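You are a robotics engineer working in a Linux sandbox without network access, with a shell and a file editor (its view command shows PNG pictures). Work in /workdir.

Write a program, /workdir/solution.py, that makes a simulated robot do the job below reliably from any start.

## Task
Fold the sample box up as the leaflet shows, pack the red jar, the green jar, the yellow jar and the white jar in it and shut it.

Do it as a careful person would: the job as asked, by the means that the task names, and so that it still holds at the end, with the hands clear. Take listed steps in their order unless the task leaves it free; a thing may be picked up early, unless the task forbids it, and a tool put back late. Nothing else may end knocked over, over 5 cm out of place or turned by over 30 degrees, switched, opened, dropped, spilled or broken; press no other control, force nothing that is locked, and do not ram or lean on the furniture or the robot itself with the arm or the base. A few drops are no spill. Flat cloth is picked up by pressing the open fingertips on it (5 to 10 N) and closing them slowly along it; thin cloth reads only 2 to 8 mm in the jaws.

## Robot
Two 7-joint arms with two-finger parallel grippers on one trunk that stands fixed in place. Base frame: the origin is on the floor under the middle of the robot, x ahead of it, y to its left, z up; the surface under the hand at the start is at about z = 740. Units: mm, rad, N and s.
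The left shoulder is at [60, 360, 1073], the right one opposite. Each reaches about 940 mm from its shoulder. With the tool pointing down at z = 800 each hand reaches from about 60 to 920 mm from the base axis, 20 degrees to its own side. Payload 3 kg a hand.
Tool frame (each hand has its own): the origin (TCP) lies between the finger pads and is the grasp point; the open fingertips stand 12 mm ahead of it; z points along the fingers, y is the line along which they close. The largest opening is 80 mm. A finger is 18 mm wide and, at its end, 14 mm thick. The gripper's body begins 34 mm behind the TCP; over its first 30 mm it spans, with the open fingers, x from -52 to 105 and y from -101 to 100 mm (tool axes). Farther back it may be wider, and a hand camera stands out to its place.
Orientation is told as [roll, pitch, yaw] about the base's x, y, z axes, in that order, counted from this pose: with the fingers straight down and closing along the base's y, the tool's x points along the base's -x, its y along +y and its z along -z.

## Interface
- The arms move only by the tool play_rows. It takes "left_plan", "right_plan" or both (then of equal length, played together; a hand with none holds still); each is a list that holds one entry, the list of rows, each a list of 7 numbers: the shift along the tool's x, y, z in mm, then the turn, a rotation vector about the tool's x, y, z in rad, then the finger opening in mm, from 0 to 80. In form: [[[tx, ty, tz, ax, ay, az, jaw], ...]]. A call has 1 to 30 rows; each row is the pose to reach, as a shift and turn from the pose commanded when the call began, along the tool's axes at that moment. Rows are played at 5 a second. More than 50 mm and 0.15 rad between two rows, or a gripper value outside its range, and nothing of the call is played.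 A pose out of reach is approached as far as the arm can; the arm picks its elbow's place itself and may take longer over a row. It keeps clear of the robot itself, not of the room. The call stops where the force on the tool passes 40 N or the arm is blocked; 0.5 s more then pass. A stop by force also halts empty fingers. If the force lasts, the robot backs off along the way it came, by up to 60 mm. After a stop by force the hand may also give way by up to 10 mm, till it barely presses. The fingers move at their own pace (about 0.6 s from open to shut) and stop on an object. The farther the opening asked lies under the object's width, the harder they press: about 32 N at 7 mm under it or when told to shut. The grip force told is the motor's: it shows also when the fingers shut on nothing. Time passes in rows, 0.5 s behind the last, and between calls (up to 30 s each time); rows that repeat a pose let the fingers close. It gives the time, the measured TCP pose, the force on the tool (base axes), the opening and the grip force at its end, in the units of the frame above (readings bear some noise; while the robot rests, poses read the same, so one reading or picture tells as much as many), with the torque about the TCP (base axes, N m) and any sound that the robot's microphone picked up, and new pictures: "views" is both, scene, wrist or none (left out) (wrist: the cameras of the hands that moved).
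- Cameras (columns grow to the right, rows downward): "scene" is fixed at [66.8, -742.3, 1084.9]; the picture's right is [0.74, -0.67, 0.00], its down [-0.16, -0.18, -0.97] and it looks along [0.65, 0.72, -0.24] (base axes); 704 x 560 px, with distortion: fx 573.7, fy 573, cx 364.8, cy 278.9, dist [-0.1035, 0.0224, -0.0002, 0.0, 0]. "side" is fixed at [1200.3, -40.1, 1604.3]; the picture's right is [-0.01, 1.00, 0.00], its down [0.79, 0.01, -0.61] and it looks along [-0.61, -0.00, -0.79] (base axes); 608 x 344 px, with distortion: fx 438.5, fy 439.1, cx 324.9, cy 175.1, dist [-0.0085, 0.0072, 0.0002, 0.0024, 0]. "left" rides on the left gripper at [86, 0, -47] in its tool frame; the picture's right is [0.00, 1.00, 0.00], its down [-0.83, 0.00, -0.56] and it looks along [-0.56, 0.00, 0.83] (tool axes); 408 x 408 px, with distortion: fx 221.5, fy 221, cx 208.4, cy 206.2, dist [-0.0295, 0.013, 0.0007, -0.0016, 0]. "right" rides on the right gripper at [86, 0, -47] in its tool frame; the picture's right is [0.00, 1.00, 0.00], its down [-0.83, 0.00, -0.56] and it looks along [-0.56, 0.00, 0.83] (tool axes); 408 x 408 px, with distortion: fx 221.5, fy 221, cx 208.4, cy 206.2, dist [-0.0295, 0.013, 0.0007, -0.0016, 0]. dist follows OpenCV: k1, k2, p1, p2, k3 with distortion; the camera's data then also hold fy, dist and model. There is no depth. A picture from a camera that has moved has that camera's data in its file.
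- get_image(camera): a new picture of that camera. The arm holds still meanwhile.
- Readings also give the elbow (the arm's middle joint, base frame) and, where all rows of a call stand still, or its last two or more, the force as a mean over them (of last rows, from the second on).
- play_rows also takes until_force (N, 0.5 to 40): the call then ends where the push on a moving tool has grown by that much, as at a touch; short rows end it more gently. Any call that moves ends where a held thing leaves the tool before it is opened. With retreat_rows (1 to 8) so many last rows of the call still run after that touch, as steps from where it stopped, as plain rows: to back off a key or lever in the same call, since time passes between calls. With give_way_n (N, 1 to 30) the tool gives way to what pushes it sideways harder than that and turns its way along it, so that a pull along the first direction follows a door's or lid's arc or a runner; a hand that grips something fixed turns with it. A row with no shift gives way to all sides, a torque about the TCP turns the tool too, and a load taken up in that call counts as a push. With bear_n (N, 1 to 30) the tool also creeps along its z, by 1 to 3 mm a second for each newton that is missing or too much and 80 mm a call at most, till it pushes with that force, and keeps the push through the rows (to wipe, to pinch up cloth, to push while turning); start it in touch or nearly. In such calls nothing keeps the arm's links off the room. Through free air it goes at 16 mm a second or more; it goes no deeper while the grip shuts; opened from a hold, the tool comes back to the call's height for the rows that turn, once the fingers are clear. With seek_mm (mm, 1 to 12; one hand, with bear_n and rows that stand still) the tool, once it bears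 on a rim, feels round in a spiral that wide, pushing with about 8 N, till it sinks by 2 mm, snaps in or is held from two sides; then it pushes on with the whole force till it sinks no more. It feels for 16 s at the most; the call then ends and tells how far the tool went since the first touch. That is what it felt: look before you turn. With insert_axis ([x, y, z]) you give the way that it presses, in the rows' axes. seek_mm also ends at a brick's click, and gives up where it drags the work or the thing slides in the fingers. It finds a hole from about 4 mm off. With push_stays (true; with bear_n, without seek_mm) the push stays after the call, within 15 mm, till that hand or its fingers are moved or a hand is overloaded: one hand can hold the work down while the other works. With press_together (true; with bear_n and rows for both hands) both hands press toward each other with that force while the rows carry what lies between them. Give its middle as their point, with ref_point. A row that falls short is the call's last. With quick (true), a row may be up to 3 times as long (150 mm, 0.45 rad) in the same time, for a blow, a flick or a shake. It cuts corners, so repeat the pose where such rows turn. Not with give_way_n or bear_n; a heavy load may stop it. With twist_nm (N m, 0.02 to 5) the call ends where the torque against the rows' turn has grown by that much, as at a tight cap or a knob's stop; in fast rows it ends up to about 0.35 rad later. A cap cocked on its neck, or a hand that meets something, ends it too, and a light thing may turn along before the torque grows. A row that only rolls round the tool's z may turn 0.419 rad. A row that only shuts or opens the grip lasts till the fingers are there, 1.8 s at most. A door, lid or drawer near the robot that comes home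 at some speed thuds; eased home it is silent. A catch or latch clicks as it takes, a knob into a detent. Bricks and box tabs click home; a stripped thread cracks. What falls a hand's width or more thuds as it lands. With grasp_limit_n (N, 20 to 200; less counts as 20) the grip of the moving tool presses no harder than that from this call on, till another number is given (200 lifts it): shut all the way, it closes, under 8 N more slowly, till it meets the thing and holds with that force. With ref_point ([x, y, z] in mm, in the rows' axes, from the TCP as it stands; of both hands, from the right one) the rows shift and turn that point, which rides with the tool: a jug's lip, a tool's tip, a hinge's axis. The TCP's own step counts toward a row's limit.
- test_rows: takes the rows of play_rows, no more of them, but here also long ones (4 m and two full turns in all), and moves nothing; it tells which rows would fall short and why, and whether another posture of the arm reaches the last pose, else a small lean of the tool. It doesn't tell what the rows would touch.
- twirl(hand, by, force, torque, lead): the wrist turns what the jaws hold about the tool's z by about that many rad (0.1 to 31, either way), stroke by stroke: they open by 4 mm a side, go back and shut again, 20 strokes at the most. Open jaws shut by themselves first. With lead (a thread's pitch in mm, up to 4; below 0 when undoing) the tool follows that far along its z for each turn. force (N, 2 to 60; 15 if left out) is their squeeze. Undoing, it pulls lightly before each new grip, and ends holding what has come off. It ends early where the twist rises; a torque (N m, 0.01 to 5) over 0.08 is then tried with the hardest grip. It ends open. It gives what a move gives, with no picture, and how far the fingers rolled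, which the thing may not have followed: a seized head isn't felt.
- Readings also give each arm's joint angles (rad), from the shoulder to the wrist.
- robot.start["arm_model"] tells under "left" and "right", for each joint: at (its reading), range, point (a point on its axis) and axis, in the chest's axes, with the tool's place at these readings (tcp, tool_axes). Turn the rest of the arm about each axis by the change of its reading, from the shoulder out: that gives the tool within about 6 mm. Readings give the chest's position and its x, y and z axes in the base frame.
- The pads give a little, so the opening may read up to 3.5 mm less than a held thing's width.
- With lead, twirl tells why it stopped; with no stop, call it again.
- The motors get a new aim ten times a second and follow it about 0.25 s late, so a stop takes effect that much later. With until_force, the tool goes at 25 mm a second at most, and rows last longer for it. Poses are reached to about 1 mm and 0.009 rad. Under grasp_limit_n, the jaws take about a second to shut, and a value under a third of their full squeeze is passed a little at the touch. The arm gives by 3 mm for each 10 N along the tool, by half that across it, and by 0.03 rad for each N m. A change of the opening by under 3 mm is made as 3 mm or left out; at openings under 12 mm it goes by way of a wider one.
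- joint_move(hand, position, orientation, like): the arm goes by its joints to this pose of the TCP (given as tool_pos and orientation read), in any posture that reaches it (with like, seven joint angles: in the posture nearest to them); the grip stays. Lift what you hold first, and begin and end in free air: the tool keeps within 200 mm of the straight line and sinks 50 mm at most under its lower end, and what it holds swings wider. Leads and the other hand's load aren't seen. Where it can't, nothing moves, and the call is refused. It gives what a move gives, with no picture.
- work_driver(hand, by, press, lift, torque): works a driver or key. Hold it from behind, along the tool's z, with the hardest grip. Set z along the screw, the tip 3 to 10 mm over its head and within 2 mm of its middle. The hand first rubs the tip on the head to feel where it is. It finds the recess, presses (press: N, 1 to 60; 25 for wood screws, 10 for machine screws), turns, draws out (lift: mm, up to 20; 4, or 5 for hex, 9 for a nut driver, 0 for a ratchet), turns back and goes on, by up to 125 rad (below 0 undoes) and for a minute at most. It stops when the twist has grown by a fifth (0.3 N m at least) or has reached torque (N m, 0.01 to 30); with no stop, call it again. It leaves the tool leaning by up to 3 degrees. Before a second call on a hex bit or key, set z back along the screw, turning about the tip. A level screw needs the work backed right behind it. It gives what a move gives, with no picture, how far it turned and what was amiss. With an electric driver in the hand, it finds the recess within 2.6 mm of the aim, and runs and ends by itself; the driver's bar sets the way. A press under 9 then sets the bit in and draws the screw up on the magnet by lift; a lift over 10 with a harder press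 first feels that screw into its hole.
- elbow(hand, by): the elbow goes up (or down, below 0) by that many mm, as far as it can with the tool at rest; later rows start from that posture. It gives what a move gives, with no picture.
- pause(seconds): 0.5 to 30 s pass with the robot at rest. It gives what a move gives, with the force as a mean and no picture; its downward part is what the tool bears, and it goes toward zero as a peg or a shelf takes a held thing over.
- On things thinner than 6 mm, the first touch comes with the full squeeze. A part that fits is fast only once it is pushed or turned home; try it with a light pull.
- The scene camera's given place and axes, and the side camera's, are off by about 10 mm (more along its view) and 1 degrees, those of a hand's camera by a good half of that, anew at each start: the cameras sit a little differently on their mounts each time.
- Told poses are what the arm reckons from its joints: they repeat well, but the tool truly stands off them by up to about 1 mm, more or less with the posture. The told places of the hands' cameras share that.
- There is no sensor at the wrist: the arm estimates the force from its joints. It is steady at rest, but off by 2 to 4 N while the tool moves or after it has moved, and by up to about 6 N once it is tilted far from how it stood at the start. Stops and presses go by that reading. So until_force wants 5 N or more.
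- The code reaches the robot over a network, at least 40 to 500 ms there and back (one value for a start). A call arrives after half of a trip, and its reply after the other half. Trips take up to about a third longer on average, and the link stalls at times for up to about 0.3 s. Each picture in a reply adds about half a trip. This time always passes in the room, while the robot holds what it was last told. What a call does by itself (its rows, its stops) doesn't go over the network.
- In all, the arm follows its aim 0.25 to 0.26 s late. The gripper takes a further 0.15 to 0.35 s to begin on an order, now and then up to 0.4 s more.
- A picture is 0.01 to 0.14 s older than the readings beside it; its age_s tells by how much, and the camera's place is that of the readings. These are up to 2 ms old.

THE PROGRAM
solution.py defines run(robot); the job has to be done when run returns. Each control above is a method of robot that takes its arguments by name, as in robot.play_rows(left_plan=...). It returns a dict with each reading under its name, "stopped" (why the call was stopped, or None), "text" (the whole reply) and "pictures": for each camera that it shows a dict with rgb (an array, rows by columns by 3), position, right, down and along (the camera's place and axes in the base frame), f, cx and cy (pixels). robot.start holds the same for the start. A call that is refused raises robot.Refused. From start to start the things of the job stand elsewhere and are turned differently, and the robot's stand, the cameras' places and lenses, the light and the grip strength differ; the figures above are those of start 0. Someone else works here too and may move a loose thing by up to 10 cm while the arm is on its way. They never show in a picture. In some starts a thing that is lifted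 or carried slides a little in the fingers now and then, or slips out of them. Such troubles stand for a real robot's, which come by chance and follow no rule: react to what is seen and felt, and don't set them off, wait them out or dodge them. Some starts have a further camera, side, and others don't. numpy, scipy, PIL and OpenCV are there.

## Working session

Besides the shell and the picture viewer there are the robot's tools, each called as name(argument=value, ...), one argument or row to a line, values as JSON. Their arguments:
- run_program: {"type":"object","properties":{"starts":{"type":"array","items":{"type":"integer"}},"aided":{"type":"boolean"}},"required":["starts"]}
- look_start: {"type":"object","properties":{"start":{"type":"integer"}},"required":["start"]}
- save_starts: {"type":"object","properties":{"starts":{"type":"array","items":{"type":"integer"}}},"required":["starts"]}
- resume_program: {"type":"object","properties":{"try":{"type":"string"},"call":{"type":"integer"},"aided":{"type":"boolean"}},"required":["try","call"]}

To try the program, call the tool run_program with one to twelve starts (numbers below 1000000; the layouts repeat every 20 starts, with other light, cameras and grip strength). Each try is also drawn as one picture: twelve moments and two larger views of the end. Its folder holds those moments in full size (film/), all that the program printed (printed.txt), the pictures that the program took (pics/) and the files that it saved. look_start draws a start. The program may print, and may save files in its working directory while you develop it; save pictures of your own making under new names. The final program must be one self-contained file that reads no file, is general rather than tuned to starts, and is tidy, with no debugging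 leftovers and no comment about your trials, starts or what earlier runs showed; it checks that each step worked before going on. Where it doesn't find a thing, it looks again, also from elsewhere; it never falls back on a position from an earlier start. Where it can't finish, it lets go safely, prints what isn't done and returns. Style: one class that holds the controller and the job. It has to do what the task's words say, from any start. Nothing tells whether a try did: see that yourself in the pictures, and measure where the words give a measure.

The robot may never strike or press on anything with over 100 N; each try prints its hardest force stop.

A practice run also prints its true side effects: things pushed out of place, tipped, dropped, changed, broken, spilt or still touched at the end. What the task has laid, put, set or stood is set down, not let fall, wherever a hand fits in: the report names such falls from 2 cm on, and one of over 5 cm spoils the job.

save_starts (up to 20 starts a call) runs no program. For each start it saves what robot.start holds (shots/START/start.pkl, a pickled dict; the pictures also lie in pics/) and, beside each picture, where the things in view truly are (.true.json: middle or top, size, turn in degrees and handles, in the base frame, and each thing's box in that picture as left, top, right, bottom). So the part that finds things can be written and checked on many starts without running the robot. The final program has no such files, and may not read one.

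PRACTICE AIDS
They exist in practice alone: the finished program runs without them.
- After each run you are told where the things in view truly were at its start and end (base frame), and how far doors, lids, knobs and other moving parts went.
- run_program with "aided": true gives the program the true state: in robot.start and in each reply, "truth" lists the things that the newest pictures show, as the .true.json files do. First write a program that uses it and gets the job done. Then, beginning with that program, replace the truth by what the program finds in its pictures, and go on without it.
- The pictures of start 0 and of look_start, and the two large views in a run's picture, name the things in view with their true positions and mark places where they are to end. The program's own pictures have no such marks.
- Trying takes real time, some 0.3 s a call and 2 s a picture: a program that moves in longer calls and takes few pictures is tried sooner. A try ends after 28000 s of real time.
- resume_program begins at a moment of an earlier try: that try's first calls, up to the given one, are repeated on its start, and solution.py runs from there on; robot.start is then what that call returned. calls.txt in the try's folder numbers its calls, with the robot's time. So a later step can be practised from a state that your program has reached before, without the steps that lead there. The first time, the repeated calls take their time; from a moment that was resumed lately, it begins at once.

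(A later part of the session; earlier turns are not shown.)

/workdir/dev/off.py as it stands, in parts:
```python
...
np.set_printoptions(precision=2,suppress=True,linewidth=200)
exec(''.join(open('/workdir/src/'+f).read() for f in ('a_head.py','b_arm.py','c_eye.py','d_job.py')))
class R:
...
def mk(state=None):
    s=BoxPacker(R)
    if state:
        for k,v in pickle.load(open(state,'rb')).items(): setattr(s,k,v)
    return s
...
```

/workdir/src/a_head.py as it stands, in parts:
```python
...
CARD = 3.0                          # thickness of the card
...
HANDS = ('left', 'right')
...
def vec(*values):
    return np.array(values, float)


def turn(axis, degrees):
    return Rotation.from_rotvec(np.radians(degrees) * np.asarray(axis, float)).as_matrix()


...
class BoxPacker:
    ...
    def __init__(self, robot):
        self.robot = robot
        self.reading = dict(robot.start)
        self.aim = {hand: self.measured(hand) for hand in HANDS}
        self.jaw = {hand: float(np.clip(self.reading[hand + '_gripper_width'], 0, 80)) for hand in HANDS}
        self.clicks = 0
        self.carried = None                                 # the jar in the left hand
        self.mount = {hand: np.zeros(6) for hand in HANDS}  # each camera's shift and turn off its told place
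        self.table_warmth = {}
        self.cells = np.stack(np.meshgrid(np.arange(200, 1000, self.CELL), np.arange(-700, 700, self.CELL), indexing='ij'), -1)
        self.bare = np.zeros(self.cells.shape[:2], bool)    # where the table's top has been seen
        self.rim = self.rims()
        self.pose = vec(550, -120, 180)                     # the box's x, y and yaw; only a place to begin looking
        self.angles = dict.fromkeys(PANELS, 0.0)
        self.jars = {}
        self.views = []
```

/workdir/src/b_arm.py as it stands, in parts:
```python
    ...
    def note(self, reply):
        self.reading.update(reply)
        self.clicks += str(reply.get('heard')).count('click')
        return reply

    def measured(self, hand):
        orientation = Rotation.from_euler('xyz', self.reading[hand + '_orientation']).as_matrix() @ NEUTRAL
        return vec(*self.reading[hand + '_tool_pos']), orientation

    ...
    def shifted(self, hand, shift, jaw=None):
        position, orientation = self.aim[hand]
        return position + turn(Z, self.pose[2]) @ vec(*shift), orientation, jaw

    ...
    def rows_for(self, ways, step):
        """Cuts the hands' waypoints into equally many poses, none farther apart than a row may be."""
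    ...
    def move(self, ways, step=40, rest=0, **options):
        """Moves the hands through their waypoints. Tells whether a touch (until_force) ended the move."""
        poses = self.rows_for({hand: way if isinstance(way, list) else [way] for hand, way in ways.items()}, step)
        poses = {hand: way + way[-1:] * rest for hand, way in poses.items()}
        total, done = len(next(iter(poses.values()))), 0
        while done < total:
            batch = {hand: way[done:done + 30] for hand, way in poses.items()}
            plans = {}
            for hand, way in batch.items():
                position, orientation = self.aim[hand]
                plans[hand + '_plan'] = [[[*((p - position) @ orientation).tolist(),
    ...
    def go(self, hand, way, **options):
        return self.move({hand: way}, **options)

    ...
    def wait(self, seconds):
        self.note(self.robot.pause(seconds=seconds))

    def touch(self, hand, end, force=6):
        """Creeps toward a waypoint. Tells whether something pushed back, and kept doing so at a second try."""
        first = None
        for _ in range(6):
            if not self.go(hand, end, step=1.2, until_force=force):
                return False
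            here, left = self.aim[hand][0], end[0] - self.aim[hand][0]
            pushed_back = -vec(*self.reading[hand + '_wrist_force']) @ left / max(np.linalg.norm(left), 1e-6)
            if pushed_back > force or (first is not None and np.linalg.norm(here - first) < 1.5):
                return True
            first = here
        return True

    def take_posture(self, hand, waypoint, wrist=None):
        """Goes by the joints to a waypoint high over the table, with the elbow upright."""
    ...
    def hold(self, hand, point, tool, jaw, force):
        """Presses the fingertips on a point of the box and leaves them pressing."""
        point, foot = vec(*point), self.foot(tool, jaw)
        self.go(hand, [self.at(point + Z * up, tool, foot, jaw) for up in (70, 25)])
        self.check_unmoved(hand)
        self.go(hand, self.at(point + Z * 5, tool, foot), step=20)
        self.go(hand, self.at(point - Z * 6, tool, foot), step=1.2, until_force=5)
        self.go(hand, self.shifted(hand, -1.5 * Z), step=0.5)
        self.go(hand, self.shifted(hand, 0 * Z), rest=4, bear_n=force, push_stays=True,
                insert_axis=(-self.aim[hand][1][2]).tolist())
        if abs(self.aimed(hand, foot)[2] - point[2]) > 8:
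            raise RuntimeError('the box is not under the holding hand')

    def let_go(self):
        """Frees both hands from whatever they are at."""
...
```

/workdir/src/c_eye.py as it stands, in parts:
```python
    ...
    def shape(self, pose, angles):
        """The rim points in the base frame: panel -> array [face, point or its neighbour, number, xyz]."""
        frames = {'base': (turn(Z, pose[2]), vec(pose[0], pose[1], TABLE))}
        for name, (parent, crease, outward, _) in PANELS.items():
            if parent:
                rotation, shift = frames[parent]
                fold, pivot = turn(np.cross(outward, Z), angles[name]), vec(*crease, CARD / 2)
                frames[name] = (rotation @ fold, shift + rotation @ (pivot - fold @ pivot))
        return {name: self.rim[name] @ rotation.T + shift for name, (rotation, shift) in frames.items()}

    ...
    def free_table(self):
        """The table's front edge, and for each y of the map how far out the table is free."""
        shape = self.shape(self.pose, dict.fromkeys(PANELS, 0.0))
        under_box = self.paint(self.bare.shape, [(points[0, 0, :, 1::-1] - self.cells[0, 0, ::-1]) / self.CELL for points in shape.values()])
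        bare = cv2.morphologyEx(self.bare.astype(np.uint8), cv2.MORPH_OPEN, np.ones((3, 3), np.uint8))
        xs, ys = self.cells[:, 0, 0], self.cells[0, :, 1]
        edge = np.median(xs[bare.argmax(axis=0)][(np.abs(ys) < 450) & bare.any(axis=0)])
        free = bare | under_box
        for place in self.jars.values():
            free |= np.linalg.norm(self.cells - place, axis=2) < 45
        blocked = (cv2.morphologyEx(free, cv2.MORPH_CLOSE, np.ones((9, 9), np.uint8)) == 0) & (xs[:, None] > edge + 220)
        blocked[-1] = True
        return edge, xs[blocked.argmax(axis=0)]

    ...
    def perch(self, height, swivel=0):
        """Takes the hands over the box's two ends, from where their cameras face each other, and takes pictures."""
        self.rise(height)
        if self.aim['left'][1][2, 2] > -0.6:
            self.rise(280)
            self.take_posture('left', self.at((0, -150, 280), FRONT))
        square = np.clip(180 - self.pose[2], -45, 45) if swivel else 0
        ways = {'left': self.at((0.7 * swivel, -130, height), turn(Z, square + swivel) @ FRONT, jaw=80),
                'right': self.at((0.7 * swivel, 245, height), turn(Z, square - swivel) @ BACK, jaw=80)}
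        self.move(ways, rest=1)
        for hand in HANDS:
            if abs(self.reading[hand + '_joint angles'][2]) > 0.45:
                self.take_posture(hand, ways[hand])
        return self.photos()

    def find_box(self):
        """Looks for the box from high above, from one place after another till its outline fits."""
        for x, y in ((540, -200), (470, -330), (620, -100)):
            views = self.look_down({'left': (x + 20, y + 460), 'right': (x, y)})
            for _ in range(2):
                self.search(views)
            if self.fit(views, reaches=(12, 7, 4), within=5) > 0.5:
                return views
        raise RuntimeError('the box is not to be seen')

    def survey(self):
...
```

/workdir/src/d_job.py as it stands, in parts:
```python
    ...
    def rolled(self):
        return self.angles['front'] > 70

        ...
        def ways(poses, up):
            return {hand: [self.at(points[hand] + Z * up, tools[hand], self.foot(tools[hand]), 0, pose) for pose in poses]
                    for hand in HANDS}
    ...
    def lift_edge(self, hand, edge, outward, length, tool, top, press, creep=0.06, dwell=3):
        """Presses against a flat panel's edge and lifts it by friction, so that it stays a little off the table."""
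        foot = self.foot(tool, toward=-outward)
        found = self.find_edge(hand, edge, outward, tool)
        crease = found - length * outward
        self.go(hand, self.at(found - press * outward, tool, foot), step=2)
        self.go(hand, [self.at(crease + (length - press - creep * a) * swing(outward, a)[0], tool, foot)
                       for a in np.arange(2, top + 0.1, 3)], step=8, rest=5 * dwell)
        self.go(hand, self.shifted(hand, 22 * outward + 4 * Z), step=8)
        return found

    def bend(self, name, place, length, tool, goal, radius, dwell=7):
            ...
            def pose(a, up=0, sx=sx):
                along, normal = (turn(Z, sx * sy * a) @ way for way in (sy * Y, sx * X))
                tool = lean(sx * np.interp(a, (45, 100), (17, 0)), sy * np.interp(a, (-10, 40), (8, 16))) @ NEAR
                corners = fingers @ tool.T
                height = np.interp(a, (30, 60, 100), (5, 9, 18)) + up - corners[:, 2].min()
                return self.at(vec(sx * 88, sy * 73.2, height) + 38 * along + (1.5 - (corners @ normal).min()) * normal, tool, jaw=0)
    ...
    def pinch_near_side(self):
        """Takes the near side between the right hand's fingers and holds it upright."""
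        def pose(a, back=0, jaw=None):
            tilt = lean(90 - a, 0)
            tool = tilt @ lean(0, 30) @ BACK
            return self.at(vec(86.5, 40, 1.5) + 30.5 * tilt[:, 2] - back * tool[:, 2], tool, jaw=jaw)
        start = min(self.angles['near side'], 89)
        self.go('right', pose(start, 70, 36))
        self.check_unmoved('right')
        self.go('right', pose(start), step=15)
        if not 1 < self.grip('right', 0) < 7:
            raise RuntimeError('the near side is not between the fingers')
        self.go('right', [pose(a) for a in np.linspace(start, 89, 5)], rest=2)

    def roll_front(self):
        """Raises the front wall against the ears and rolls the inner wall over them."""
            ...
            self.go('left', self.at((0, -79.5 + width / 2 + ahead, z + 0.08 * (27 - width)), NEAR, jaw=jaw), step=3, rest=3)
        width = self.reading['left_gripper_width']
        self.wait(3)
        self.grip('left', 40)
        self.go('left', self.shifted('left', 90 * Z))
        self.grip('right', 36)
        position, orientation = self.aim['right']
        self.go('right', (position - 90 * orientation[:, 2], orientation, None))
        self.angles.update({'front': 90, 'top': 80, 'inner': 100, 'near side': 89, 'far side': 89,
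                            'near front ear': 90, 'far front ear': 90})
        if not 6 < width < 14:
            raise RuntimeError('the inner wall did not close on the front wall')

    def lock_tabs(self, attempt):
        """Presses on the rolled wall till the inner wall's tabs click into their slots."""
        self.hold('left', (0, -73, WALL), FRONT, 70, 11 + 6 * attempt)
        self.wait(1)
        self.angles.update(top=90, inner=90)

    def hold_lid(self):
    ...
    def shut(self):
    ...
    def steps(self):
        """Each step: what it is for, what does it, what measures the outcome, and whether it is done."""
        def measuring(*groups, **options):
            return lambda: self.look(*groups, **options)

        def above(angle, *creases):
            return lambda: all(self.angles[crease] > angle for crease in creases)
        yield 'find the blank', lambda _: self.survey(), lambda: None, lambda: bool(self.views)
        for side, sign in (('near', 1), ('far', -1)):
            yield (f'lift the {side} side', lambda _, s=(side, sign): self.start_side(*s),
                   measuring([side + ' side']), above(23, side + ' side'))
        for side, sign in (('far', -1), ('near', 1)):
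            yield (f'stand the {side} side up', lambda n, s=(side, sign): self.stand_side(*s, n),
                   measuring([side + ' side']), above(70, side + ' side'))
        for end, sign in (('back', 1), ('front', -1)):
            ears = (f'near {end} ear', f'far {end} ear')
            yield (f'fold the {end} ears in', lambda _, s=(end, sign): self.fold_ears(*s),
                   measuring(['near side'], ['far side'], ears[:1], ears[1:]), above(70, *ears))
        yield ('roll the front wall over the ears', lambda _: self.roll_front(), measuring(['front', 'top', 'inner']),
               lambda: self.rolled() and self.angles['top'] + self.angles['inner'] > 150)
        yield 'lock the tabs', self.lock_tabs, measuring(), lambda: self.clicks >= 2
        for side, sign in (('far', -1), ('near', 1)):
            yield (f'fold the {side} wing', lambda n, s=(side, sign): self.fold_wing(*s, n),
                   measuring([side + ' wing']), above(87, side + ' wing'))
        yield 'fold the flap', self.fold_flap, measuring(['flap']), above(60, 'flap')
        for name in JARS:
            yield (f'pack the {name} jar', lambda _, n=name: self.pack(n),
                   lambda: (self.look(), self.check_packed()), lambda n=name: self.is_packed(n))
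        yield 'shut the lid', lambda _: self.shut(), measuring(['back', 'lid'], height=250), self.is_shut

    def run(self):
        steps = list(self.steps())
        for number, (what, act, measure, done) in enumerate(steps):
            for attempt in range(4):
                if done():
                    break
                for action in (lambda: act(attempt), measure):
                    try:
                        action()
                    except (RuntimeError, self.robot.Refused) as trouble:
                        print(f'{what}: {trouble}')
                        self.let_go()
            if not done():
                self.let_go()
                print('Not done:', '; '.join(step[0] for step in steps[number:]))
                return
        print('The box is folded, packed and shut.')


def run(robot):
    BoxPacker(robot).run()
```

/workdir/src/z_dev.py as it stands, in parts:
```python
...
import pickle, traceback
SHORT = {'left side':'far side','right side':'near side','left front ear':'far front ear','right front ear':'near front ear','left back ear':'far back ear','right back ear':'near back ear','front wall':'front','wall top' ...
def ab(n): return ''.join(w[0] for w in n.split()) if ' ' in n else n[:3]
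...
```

View /tmp/m.png

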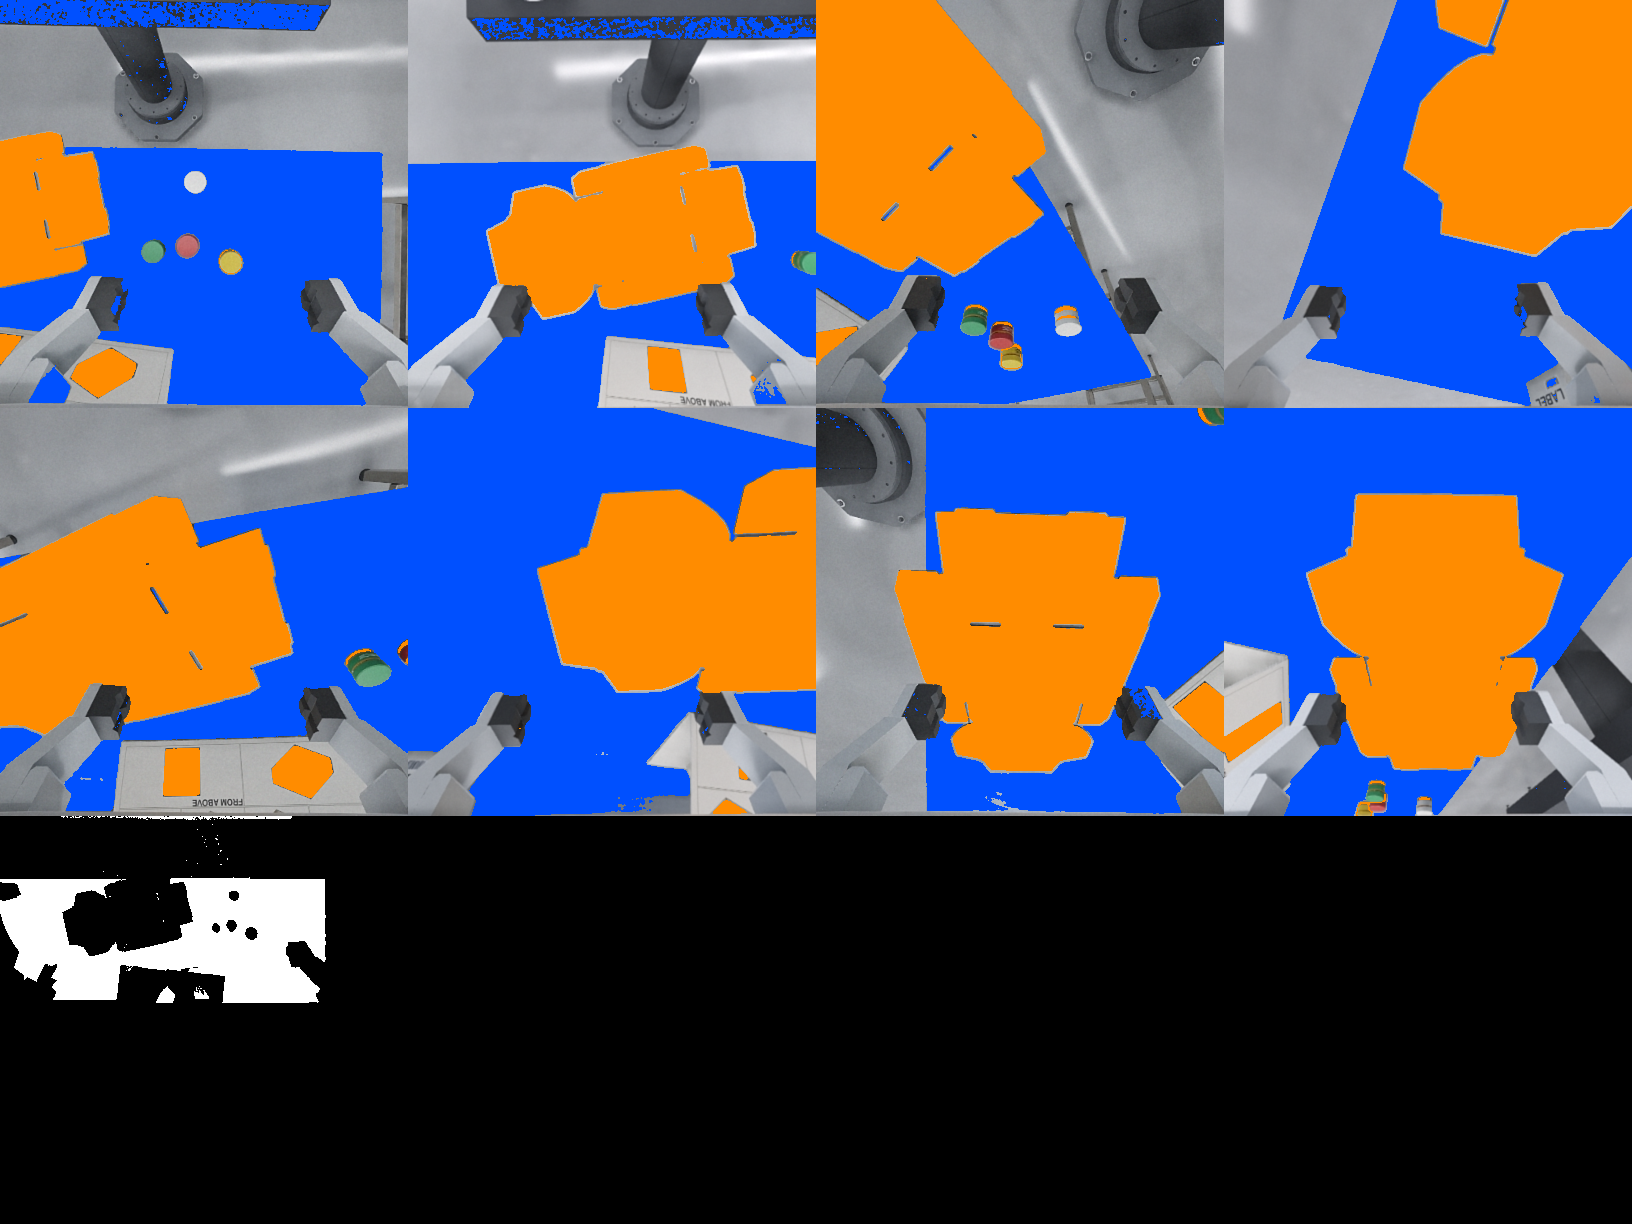

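```bash
cd /workdir && sed -n '15,62p;196,212p' runs/040_start2/trace.txt | cut -c1-200
```

```text
15 20.2 play_rows hold<start_side L(0.1,-53.7,42.0)F(0,2,-3)w80q0.3 R(-0.1,249.0,151.7)F(1,-0,0)w80q-0.3  
16 None get_image photos<check_unmoved<hold<start_side   
17 21.3 play_rows hold<start_side L(0.2,-54.3,22.0)F(1,1,-1)w80q0.3 R(-0.0,249.0,151.7)F(1,-0,1)w80q-0.3  
18 23.2 play_rows hold<start_side L(-0.0,-54.4,17.4)F(1,1,1)w80q0.3 R(-0.1,249.0,151.7)F(1,-0,0)w80q-0.3 stopped in row 6 (left hand): the force on the tool changed by as much as was asked; the c 
19 24.6 play_rows hold<start_side L(-0.1,-54.4,17.3)F(1,1,4)w80q0.3 R(-0.1,249.0,151.7)F(1,-0,0)w80q-0.3  
20 26.1 play_rows hold<start_side L(-0.2,-54.3,16.9)F(7,-3,25)w80q0.3 R(0.3,249.0,151.9)F(1,-0,0)w80q-0.3  
21 28.1 play_rows start_side L(-0.3,-54.3,16.9)F(7,-3,25)w80q0.3 R(150.7,111.8,111.6)F(2,-1,0)w0q-0.2  
22 29.2 play_rows crease<start_side L(-0.3,-54.2,16.9)F(6,-2,24)w80q0.3 R(150.4,57.1,96.4)F(1,-1,0)w0q-0.1  
23 30.2 play_rows find_edge<lift_edge L(-0.4,-54.2,16.9)F(7,-2,25)w80q0.3 R(162.1,48.6,43.0)F(2,-2,1)w0q-0.0  
24 32.7 play_rows find_edge<lift_edge L(-0.5,-54.1,16.9)F(7,-2,24)w80q0.3 R(161.7,48.4,17.4)F(3,-2,1)w0q0.8  
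25 34.5 play_rows find_edge<lift_edge L(-0.5,-54.1,16.9)F(7,-2,24)w80q0.3 R(161.8,48.5,13.9)F(3,-3,0)w0q0.8 stopped in row 6 (right hand): the force on the tool changed by as much as was asked; the  
26 35.3 play_rows find_edge<lift_edge L(-0.7,-53.9,16.9)F(7,-2,25)w80q0.3 R(162.2,48.4,14.0)F(2,-2,0)w0q0.8  
27 38.7 play_rows touch<find_edge L(-1.8,-53.5,16.9)F(3,-0,23)w80q0.3 R(150.0,49.2,14.3)F(2,-1,-0)w0q0.8 stopped in row 14 (right hand): the force on the tool changed by as much as was asked; the 
28 40.0 play_rows touch<find_edge L(-1.9,-53.5,16.9)F(3,-1,25)w80q0.3 R(149.9,49.0,14.3)F(1,-1,0)w0q0.8 stopped in row 4 (right hand): the force on the tool changed by as much as was asked; the  
29 41.2 play_rows lift_edge<crease L(-1.9,-53.5,16.9)F(3,-1,26)w80q0.3 R(149.3,49.0,14.1)F(9,1,2)w0q0.7  
30 47.4 play_rows lift_edge<crease L(-4.1,-53.8,16.8)F(-1,1,26)w80q0.3 R(137.2,49.6,42.6)F(11,3,3)w0q0.6  
31 48.6 play_rows lift_edge<crease L(-4.1,-53.8,16.8)F(-0,1,26)w80q0.3 R(154.7,48.8,47.8)F(2,-1,-2)w0q0.7  
32 49.5 play_rows bend<crease L(-4.1,-53.8,16.8)F(-1,0,26)w80q0.3 R(160.2,48.8,88.7)F(2,-0,-1)w0q0.6  
33 50.5 play_rows bend<crease L(-4.1,-53.7,16.9)F(-2,1,23)w80q0.3 R(159.8,48.3,35.7)F(3,-2,2)w0q0.8  
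34 51.7 play_rows bend<crease L(-4.1,-53.7,16.8)F(-3,1,25)w80q0.3 R(160.2,48.1,15.4)F(2,-0,0)w0q0.9  
35 55.0 play_rows touch<bend L(-4.1,-53.7,16.8)F(-2,1,25)w80q0.3 R(146.0,48.3,15.7)F(3,-2,-1)w0q0.8  
36 57.3 play_rows bend<crease L(-4.1,-53.6,16.8)F(-2,1,26)w80q0.3 R(128.7,48.2,50.2)F(11,-2,5)w0q0.5  
37 61.9 pause wait<bend<crease<start_side L(-4.2,-53.5,16.8)F(-3,2,25)w80q0.3 R(128.2,48.4,50.4)F(10,-2,5)w0q0.5  
38 63.7 play_rows bend<crease L(-4.3,-53.5,16.8)F(-2,1,26)w80q0.3 R(145.1,48.1,24.8)F(1,-3,-0)w0q0.7  
39 64.7 play_rows bend<crease L(-4.2,-53.5,16.9)F(-3,0,23)w80q0.3 R(151.7,49.0,69.3)F(3,-1,0)w0q0.5  
40 66.2 play_rows rise<perch<look L(-0.6,-54.6,139.3)F(1,3,-1)w80q0.4 R(151.9,48.8,151.5)F(2,-2,-0)w0q0.5  
41 68.4 play_rows perch<look<look L(0.4,-129.4,152.6)F(1,1,1)w80q0.3 R(0.5,246.1,151.2)F(2,-2,0)w80q0.2  
42 None get_image photos<perch<look<look   
43 None get_image photos<perch<look<look   
44 70.5 play_rows hold<start_side L(1.0,-53.8,42.0)F(1,2,0)w80q0.4 R(7.8,244.8,151.6)F(2,-2,-0)w80q0.2  
45 None get_image photos<check_unmoved<hold<start_side   
46 71.6 play_rows hold<start_side L(-0.0,-53.0,22.4)F(4,3,-1)w80q0.3 R(7.9,244.8,151.6)F(2,-2,-0)w80q0.2  
47 73.8 play_rows hold<start_side L(-0.1,-53.3,17.2)F(2,4,-1)w80q0.3 R(7.7,244.8,151.6)F(2,-2,-0)w80q0.2 stopped in row 8 (left hand): the force on the tool changed by as much as was asked; the c 
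48 75.2 play_rows hold<start_side L(-0.1,-53.3,17.1)F(3,3,4)w80q0.3 R(7.8,244.8,151.6)F(2,-2,-0)w80q0.2  
49 76.8 play_rows hold<start_side L(-0.2,-53.2,16.8)F(8,1,25)w80q0.3 R(8.1,244.8,151.8)F(2,-2,-0)w80q0.2  
50 79.1 play_rows start_side L(-0.3,-53.2,16.8)F(7,2,25)w80q0.3 R(149.0,112.3,111.7)F(2,-1,0)w0q0.3  
51 80.1 play_rows bend<crease L(-0.3,-53.1,16.8)F(7,3,24)w80q0.3 R(158.9,49.3,87.5)F(2,-1,-1)w0q0.4  
52 82.0 play_rows bend<crease L(-0.4,-53.1,16.8)F(7,2,25)w80q0.3 R(159.2,49.0,35.2)F(2,-2,-0)w0q0.6  
53 83.7 play_rows bend<crease L(-0.5,-53.1,16.8)F(7,2,25)w80q0.3 R(159.3,48.5,15.4)F(0,-0,0)w0q0.8  
54 86.4 play_rows touch<bend L(-0.6,-53.1,16.8)F(7,2,24)w80q0.3 R(150.7,47.7,15.5)F(1,-2,0)w0q0.8 stopped in row 10 (right hand): the force on the tool changed by as much as was asked; the 
55 87.8 play_rows touch<bend L(-1.2,-53.2,16.9)F(5,1,24)w80q0.3 R(149.8,48.5,16.0)F(2,-2,-0)w0q0.8 stopped in row 4 (right hand): the force on the tool changed by as much as was asked; the  
56 90.2 play_rows bend<crease L(-1.6,-53.1,16.9)F(5,1,24)w80q0.3 R(124.1,48.8,47.7)F(3,-1,-2)w0q0.4  
57 94.8 pause wait<bend<crease<start_side L(-2.0,-53.0,16.9)F(4,2,24)w80q0.3 R(124.0,48.9,47.9)F(3,-1,-1)w0q0.4  
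58 96.5 play_rows bend<crease L(-2.0,-53.0,16.9)F(4,1,26)w80q0.3 R(143.8,48.3,25.8)F(5,0,2)w0q0.7  
59 97.5 play_rows bend<crease L(-2.0,-52.9,16.9)F(4,0,25)w80q0.3 R(149.7,49.1,69.6)F(2,-1,1)w0q0.5  
60 99.2 play_rows rise<perch<look L(0.5,-53.3,140.3)F(1,1,-1)w80q0.5 R(149.8,48.8,151.2)F(3,-1,-0)w0q0.4  
61 101.6 play_rows perch<look<look L(-0.2,-130.9,152.0)F(2,2,-1)w80q0.4 R(0.7,245.8,151.3)F(2,-1,0)w80q0.2  
62 None get_image photos<perch<look<look   
197 354.5 play_rows roll_front L(48.1,-215.2,122.8)F(1,3,-0)w0q1.2 R(-0.9,244.6,207.0)F(1,0,1)w80q0.3  
198 356.4 play_rows pinch_near_side<roll_front L(48.2,-215.4,122.9)F(1,2,-1)w0q1.2 R(116.5,81.0,99.2)F(2,-2,-0)w36q0.3  
199 None get_image photos<check_unmoved<pinch_near_side<roll_front   
200 358.1 play_rows pinch_near_side<roll_front L(48.0,-215.3,122.8)F(0,3,-2)w0q1.2 R(98.8,46.0,41.6)F(2,-1,-1)w36q0.2  
201 359.8 play_rows grip<pinch_near_side L(47.9,-215.3,122.7)F(0,3,-1)w0q1.2 R(98.6,46.1,41.7)F(2,-1,-0)w2q0.2  
202 361.8 play_rows pinch_near_side<roll_front L(47.9,-215.3,122.8)F(0,3,-2)w0q1.2 R(88.4,46.1,43.4)F(4,-2,2)w2q0.4  
203 363.0 play_rows find_edge<lift_edge L(47.7,-213.8,42.2)F(0,1,0)w0q0.7 R(88.5,46.4,43.4)F(5,-2,5)w2q0.4  
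204 364.1 play_rows find_edge<lift_edge L(48.1,-213.8,16.7)F(2,2,1)w0q0.6 R(88.5,46.4,43.4)F(5,-3,6)w2q0.4  
205 366.4 play_rows find_edge<lift_edge L(47.9,-213.5,12.3)F(2,1,-0)w0q0.6 R(88.6,46.5,43.4)F(4,-3,1)w2q0.4 stopped in row 7 (left hand): the force on the tool changed by as much as was asked; the c 
206 367.2 play_rows find_edge<lift_edge L(47.9,-213.4,12.3)F(2,1,-1)w0q0.6 R(88.5,46.4,43.4)F(4,-3,1)w2q0.4  
207 369.9 play_rows touch<find_edge L(47.7,-204.5,13.2)F(-1,1,-1)w0q0.6 R(88.6,47.8,43.3)F(3,-2,-0)w2q0.4 stopped in row 11 (left hand): the force on the tool changed by as much as was asked; the  
208 371.8 play_rows touch<find_edge L(46.7,-201.7,13.3)F(-0,1,-0)w0q0.6 R(88.2,50.3,43.8)F(3,-1,-0)w2q0.4 stopped in row 7 (left hand): the force on the tool changed by as much as was asked; the c 
209 373.2 play_rows touch<find_edge L(47.1,-199.8,13.2)F(0,-4,-1)w0q0.6 R(88.3,51.6,44.0)F(3,2,1)w2q0.4  
210 375.0 play_rows let_go<let_go L(48.4,-197.5,67.8)F(1,2,-1)w0q0.8 R(88.3,50.0,43.9)F(3,-2,-0)w2q0.4  
211 376.8 play_rows grip<let_go L(48.2,-197.4,67.7)F(1,2,-1)w0q0.8 R(88.3,50.0,43.9)F(3,-3,0)w28q0.4  
212 378.5 play_rows let_go<let_go L(48.1,-197.4,67.5)F(1,1,-1)w0q0.8 R(89.0,72.6,92.7)F(2,-2,-0)w28q0.4  
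213 380.1 play_rows rise<perch<look L(48.2,-197.5,151.3)F(2,2,-1)w0q1.4 R(88.8,72.4,150.4)F(1,-0,-1)w28q0.4  
```

```bash
cd /workdir && sed -n '76,103p' runs/040_start2/trace.txt | cut -c1-170; ls dev; grep -n "def liftedge" -A28 dev/lib.py
```

```text
76 117.7 play_rows hold<start_side L(-0.8,-53.8,41.9)F(3,2,2)w80q0.3 R(2.9,245.0,151.1)F(2,-1,1)w80q0.3  
77 None get_image photos<check_unmoved<hold<start_side   
78 118.6 play_rows hold<start_side L(-0.2,-53.7,22.6)F(-1,3,1)w80q0.3 R(2.9,244.8,151.1)F(2,-1,0)w80q0.3  
79 120.6 play_rows hold<start_side L(-0.3,-54.1,17.4)F(1,1,1)w80q0.3 R(2.8,244.9,151.1)F(2,-1,0)w80q0.3 stopped in row 7 (left hand): the force on the tool changed by as 
80 122.0 play_rows hold<start_side L(-0.5,-54.1,17.3)F(1,2,3)w80q0.3 R(2.8,244.9,151.1)F(2,-1,0)w80q0.3  
81 123.6 play_rows hold<start_side L(-0.5,-54.0,16.9)F(7,-3,25)w80q0.3 R(3.2,244.9,151.3)F(2,-1,0)w80q0.3  
82 125.3 play_rows start_side L(-0.6,-54.0,16.9)F(7,-2,26)w80q0.3 R(-149.2,113.0,111.1)F(3,0,1)w0q0.4  
83 126.3 play_rows crease<start_side L(-0.6,-53.9,16.9)F(7,-1,25)w80q0.3 R(-149.7,57.6,96.9)F(2,-2,-1)w0q0.3  
84 127.3 play_rows find_edge<lift_edge L(-0.7,-53.9,16.9)F(7,-1,26)w80q0.3 R(-162.2,48.6,43.2)F(3,-1,1)w0q0.3  
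85 128.5 play_rows find_edge<lift_edge L(-0.7,-53.9,16.9)F(6,-2,25)w80q0.3 R(-162.0,48.5,17.1)F(1,-1,0)w0q0.3  
86 130.6 play_rows find_edge<lift_edge L(-0.8,-53.9,16.9)F(7,-2,25)w80q0.3 R(-161.5,48.6,14.3)F(1,-0,1)w0q0.3 stopped in row 7 (right hand): the force on the tool changed
87 131.4 play_rows find_edge<lift_edge L(-0.8,-53.8,16.9)F(6,-2,25)w80q0.3 R(-161.5,49.3,14.5)F(1,-1,1)w0q0.3  
88 134.4 play_rows touch<find_edge L(-0.8,-53.6,16.9)F(7,-1,26)w80q0.3 R(-152.6,49.5,14.8)F(1,0,-2)w0q0.3 stopped in row 12 (right hand): the force on the tool changed by
89 135.7 play_rows touch<find_edge L(-0.7,-53.7,17.0)F(6,-1,25)w80q0.3 R(-152.4,49.6,14.9)F(-1,-1,-2)w0q0.3 stopped in row 4 (right hand): the force on the tool changed b
90 136.8 play_rows lift_edge<crease L(-0.6,-53.6,17.0)F(6,-1,25)w80q0.3 R(-151.8,49.8,15.7)F(-8,-1,-1)w0q0.3  
91 143.0 play_rows lift_edge<crease L(-0.3,-53.5,17.0)F(6,-1,25)w80q0.3 R(-139.4,50.7,46.0)F(-7,1,3)w0q0.3  
92 144.2 play_rows lift_edge<crease L(-0.3,-53.4,17.0)F(6,-1,24)w80q0.3 R(-157.2,49.3,46.9)F(1,-0,-1)w0q0.3  
93 145.2 play_rows bend<crease L(-0.4,-53.4,17.0)F(6,-1,25)w80q0.3 R(-160.0,49.4,87.7)F(2,-1,-0)w0q0.4  
94 146.2 play_rows bend<crease L(-0.4,-53.4,17.0)F(6,-1,25)w80q0.3 R(-159.8,48.9,35.5)F(2,-2,0)w0q0.3  
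95 147.3 play_rows bend<crease L(-0.5,-53.4,17.0)F(6,-1,26)w80q0.3 R(-160.8,49.0,15.2)F(2,-1,1)w0q0.3  
96 150.7 play_rows touch<bend L(-0.6,-53.3,17.0)F(6,-1,25)w80q0.3 R(-149.5,49.4,16.1)F(-1,-0,0)w0q0.3 stopped in row 13 (right hand): the force on the tool changed by as 
97 152.7 play_rows touch<bend L(-0.6,-53.3,17.0)F(6,-1,25)w80q0.3 R(-148.9,49.3,16.8)F(-3,-2,1)w0q0.3 stopped in row 4 (right hand): the force on the tool changed by as m
98 155.1 play_rows bend<crease L(-0.6,-53.3,17.0)F(6,-0,24)w80q0.3 R(-122.9,49.4,48.0)F(-1,-1,-0)w0q0.4  
99 159.8 pause wait<bend<crease<start_side L(-0.6,-53.2,17.0)F(6,-0,24)w80q0.3 R(-122.9,49.4,48.1)F(-1,-1,0)w0q0.4  
100 161.6 play_rows bend<crease L(-0.6,-53.2,17.0)F(6,-0,25)w80q0.3 R(-143.9,49.7,26.5)F(-4,-2,3)w0q0.3  
101 162.5 play_rows bend<crease L(-0.6,-53.2,17.0)F(5,-0,23)w80q0.3 R(-147.3,49.6,69.5)F(1,-1,-1)w0q0.4  
102 164.3 play_rows rise<perch<look L(0.0,-55.1,142.8)F(1,0,-1)w80q0.2 R(-147.2,49.1,151.1)F(2,-1,0)w0q0.4  
103 166.4 play_rows perch<look<look L(-0.7,-129.7,151.7)F(1,3,-2)w80q0.1 R(1.7,244.7,151.0)F(2,-1,1)w80q0.3  
G
L
LL
arm.py
clr.py
e1.py
e10.py
e11.py
e12.py
e13.py
e14.py
e15.py
e16.py
e17.py
e18.py
e19.py
e2.py
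e20.py
e21.py
e22.py
e23.py
e24.py
e3.py
e4.py
e5.py
e6.py
e7.py
e8.py
e9.py
feas.py
lay.py
lib.py
mk
mont.py
off.py
t_cal.py
t_out.py
vis.py
```

```bash
cd /workdir && cat > /tmp/p.py <<'E'
import re
def sub(f,a,b,n=1):
    s=open('src/'+f).read(); assert s.count(a)>=1,(f,a); assert n!=1 or s.count(a)==1,(f,a,s.count(a)); open('src/'+f,'w').write(s.replace(a,b))
E
cat > /tmp/e.py <<'E'
exec(open('/tmp/p.py').read())
sub('a_head.py',"""        self.mount = {hand: np.zeros(6) for hand in HANDS}  # each""","""        self.holder = None                                  # the hand that holds the box, and where it stood last
        self.mount = {hand: np.zeros(6) for hand in HANDS}  # each""")
sub('b_arm.py',"""        poses = self.rows_for({hand: way if""","""        if self.holder and self.holder[0] in ways:
            self.holder = None
        poses = self.rows_for({hand: way if""")
sub('b_arm.py','''    def touch(self, hand, end, force=6):
        """Creeps toward a waypoint. Tells whether something pushed back, and kept doing so at a second try."""
        first = None
        for _ in range(6):
            if not self.go(hand, end, step=1.2, until_force=force):
                return False
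            here, left = self.aim[hand][0], end[0] - self.aim[hand][0]
            pushed_back = -vec(*self.reading[hand + '_wrist_force']) @ left / max(np.linalg.norm(left), 1e-6)
            if pushed_back > force or (first is not None and np.linalg.norm(here - first) < 1.5):
                return True
            first = here
        return True
''','''    def give(self):
        """How far the hand that holds the box has been drawn along with it."""
        return self.measured(self.holder[0])[0] - self.holder[1] if self.holder else 0 * X

    def follow_holder(self):
        shift = self.give()
        self.pose = self.pose + shift * (1, 1, 0)
        self.holder = self.holder and (self.holder[0], self.holder[1] + shift)

    def touch(self, hand, end, force=6):
        """Creeps toward a waypoint. Tells whether it met something that pushes back, yields, or stops it twice."""
        way, given, first = end[0] - self.aim[hand][0], self.give(), None
        way /= np.linalg.norm(way)
        for _ in range(6):
            stopped = self.go(hand, end, step=1.2, until_force=force)
            if (self.give() - given) @ way > 0.8:
                return True
            if not stopped:
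                return False
            here = self.aim[hand][0]
            if -way @ self.reading[hand + '_wrist_force'] > force or (first is not None and np.linalg.norm(here - first) < 1.5):
                return True
            first = here
        return True
''')
sub('b_arm.py',"""            raise RuntimeError('the box is not under the holding hand')
""","""            raise RuntimeError('the box is not under the holding hand')
        self.holder = hand, self.measured(hand)[0]
""")
sub('c_eye.py',"""                fold, pivot = turn(np.cross(outward, Z), angles[name]), vec(*crease, CARD / 2)""",
"""                angle = angles['inner' if name == 'top' else name]      # the wall's narrow top takes half of the roll
                fold, pivot = turn(np.cross(outward, Z), angle), vec(*crease, CARD / 2)""")
sub('c_eye.py',"""        xs, ys = self.cells[:, 0, 0], self.cells[0, :, 1]
        edge = np.median(xs[bare.argmax(axis=0)][(np.abs(ys) < 450) & bare.any(axis=0)])""",
"""        _, patches, sizes, _ = cv2.connectedComponentsWithStats(bare)
        top = np.isin(patches, 1 + np.flatnonzero(sizes[1:, cv2.CC_STAT_HEIGHT] * self.CELL > 200))
        xs, ys = self.cells[:, 0, 0], self.cells[0, :, 1]
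        edge = np.percentile(xs[top.argmax(axis=0)][(np.abs(ys) < 450) & top.any(axis=0)], 35)""")
sub('c_eye.py',"""            if abs(self.reading[hand + '_joint angles'][2]) > 0.45:
                self.take_posture(hand, ways[hand])""","""            if abs(self.reading[hand + '_joint angles'][2]) > 0.45:
                self.note(self.robot.elbow(hand=hand, by=250))""")
sub('c_eye.py',"""        for x, y in ((540, -200), (470, -330), (620, -100)):
""","""        last_seen = self.pose
        for x, y in ((540, -200), (470, -330), (620, -100)):
""")
sub('c_eye.py',"""                return views
        raise RuntimeError('the box is not to be seen')""","""                return views
            self.pose = last_seen
        raise RuntimeError('the box is not to be seen')""")
sub('d_job.py',"""        self.go(hand, self.shifted(hand, 22 * outward + 4 * Z), step=8)
""","""        self.go(hand, self.shifted(hand, 22 * outward + 4 * Z), step=8)
        self.follow_holder()
""")
sub('d_job.py',"""        self.go('right', [pose(a) for a in np.linspace(start, 89, 5)], rest=2)
""","""        self.go('right', [pose(a) for a in np.linspace(start, 89, 5)], rest=2)
        self.holder = 'right', self.measured('right')[0]
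""")
sub('d_job.py',"{'front': 90, 'top': 80, 'inner': 100,","{'front': 90, 'inner': 90,")
sub('d_job.py',"""        self.wait(1)
        self.angles.update(top=90, inner=90)
""","""        self.wait(1)
""")
sub('d_job.py',"""measuring(['front', 'top', 'inner']),
               lambda: self.rolled() and self.angles['top'] + self.angles['inner'] > 150)""","""measuring(['front', 'inner']),
               above(75, 'front', 'inner'))""")
s=open('src/d_job.py').read(); i=s.index("    def run(self):"); j=s.index("def run(robot):")
s=s[:i]+'''    def succeeds(self, what, action):
        try:
            action()
        except (RuntimeError, self.robot.Refused) as trouble:
            print(f'{what}: {trouble}')
            self.let_go()
            return False
        return True

    def achieve(self, what, act, measure, done):
        """Works at one step till its outcome is seen; gives up after four tries or if nothing can be seen."""
        for attempt in range(4):
            if done():
                return True
            self.succeeds(what, lambda: act(attempt))
            if not (self.succeeds(what, measure) or self.succeeds(what, measure)):
                return False
        return done()

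    def run(self):
        steps = list(self.steps())
        for number, step in enumerate(steps):
            if not self.achieve(*step):
                print('Not done:', '; '.join(what for what, *_ in steps[number:]))
                return
        print('The box is folded, packed and shut.')


'''+s[j:]
open('src/d_job.py','w').write(s)
sub('z_dev.py',"'wall top':'top',","")
E
python3 /tmp/e.py && dev/mk && cat > /tmp/t.py <<'E'
import sys; sys.path.insert(0,'/workdir/dev')
from off import *
for f in ('runs/040_start10/state_013.pkl','runs/040_start2/state_014.pkl'):
    s=mk(f); e,d=s.free_table(); print(e,d[40:230:10])
E
python3 /tmp/t.py
```

```text
449.59999999999997 [828. 800. 936. 936. 936. 936. 936. 936. 800. 800. 804. 812. 816. 816. 820. 824. 828. 832. 840.]
300.0 [772. 712. 708. 716. 648. 652. 660. 664. 672. 680. 684. 692. 700. 708. 724. 728. 948. 948. 948.]
```

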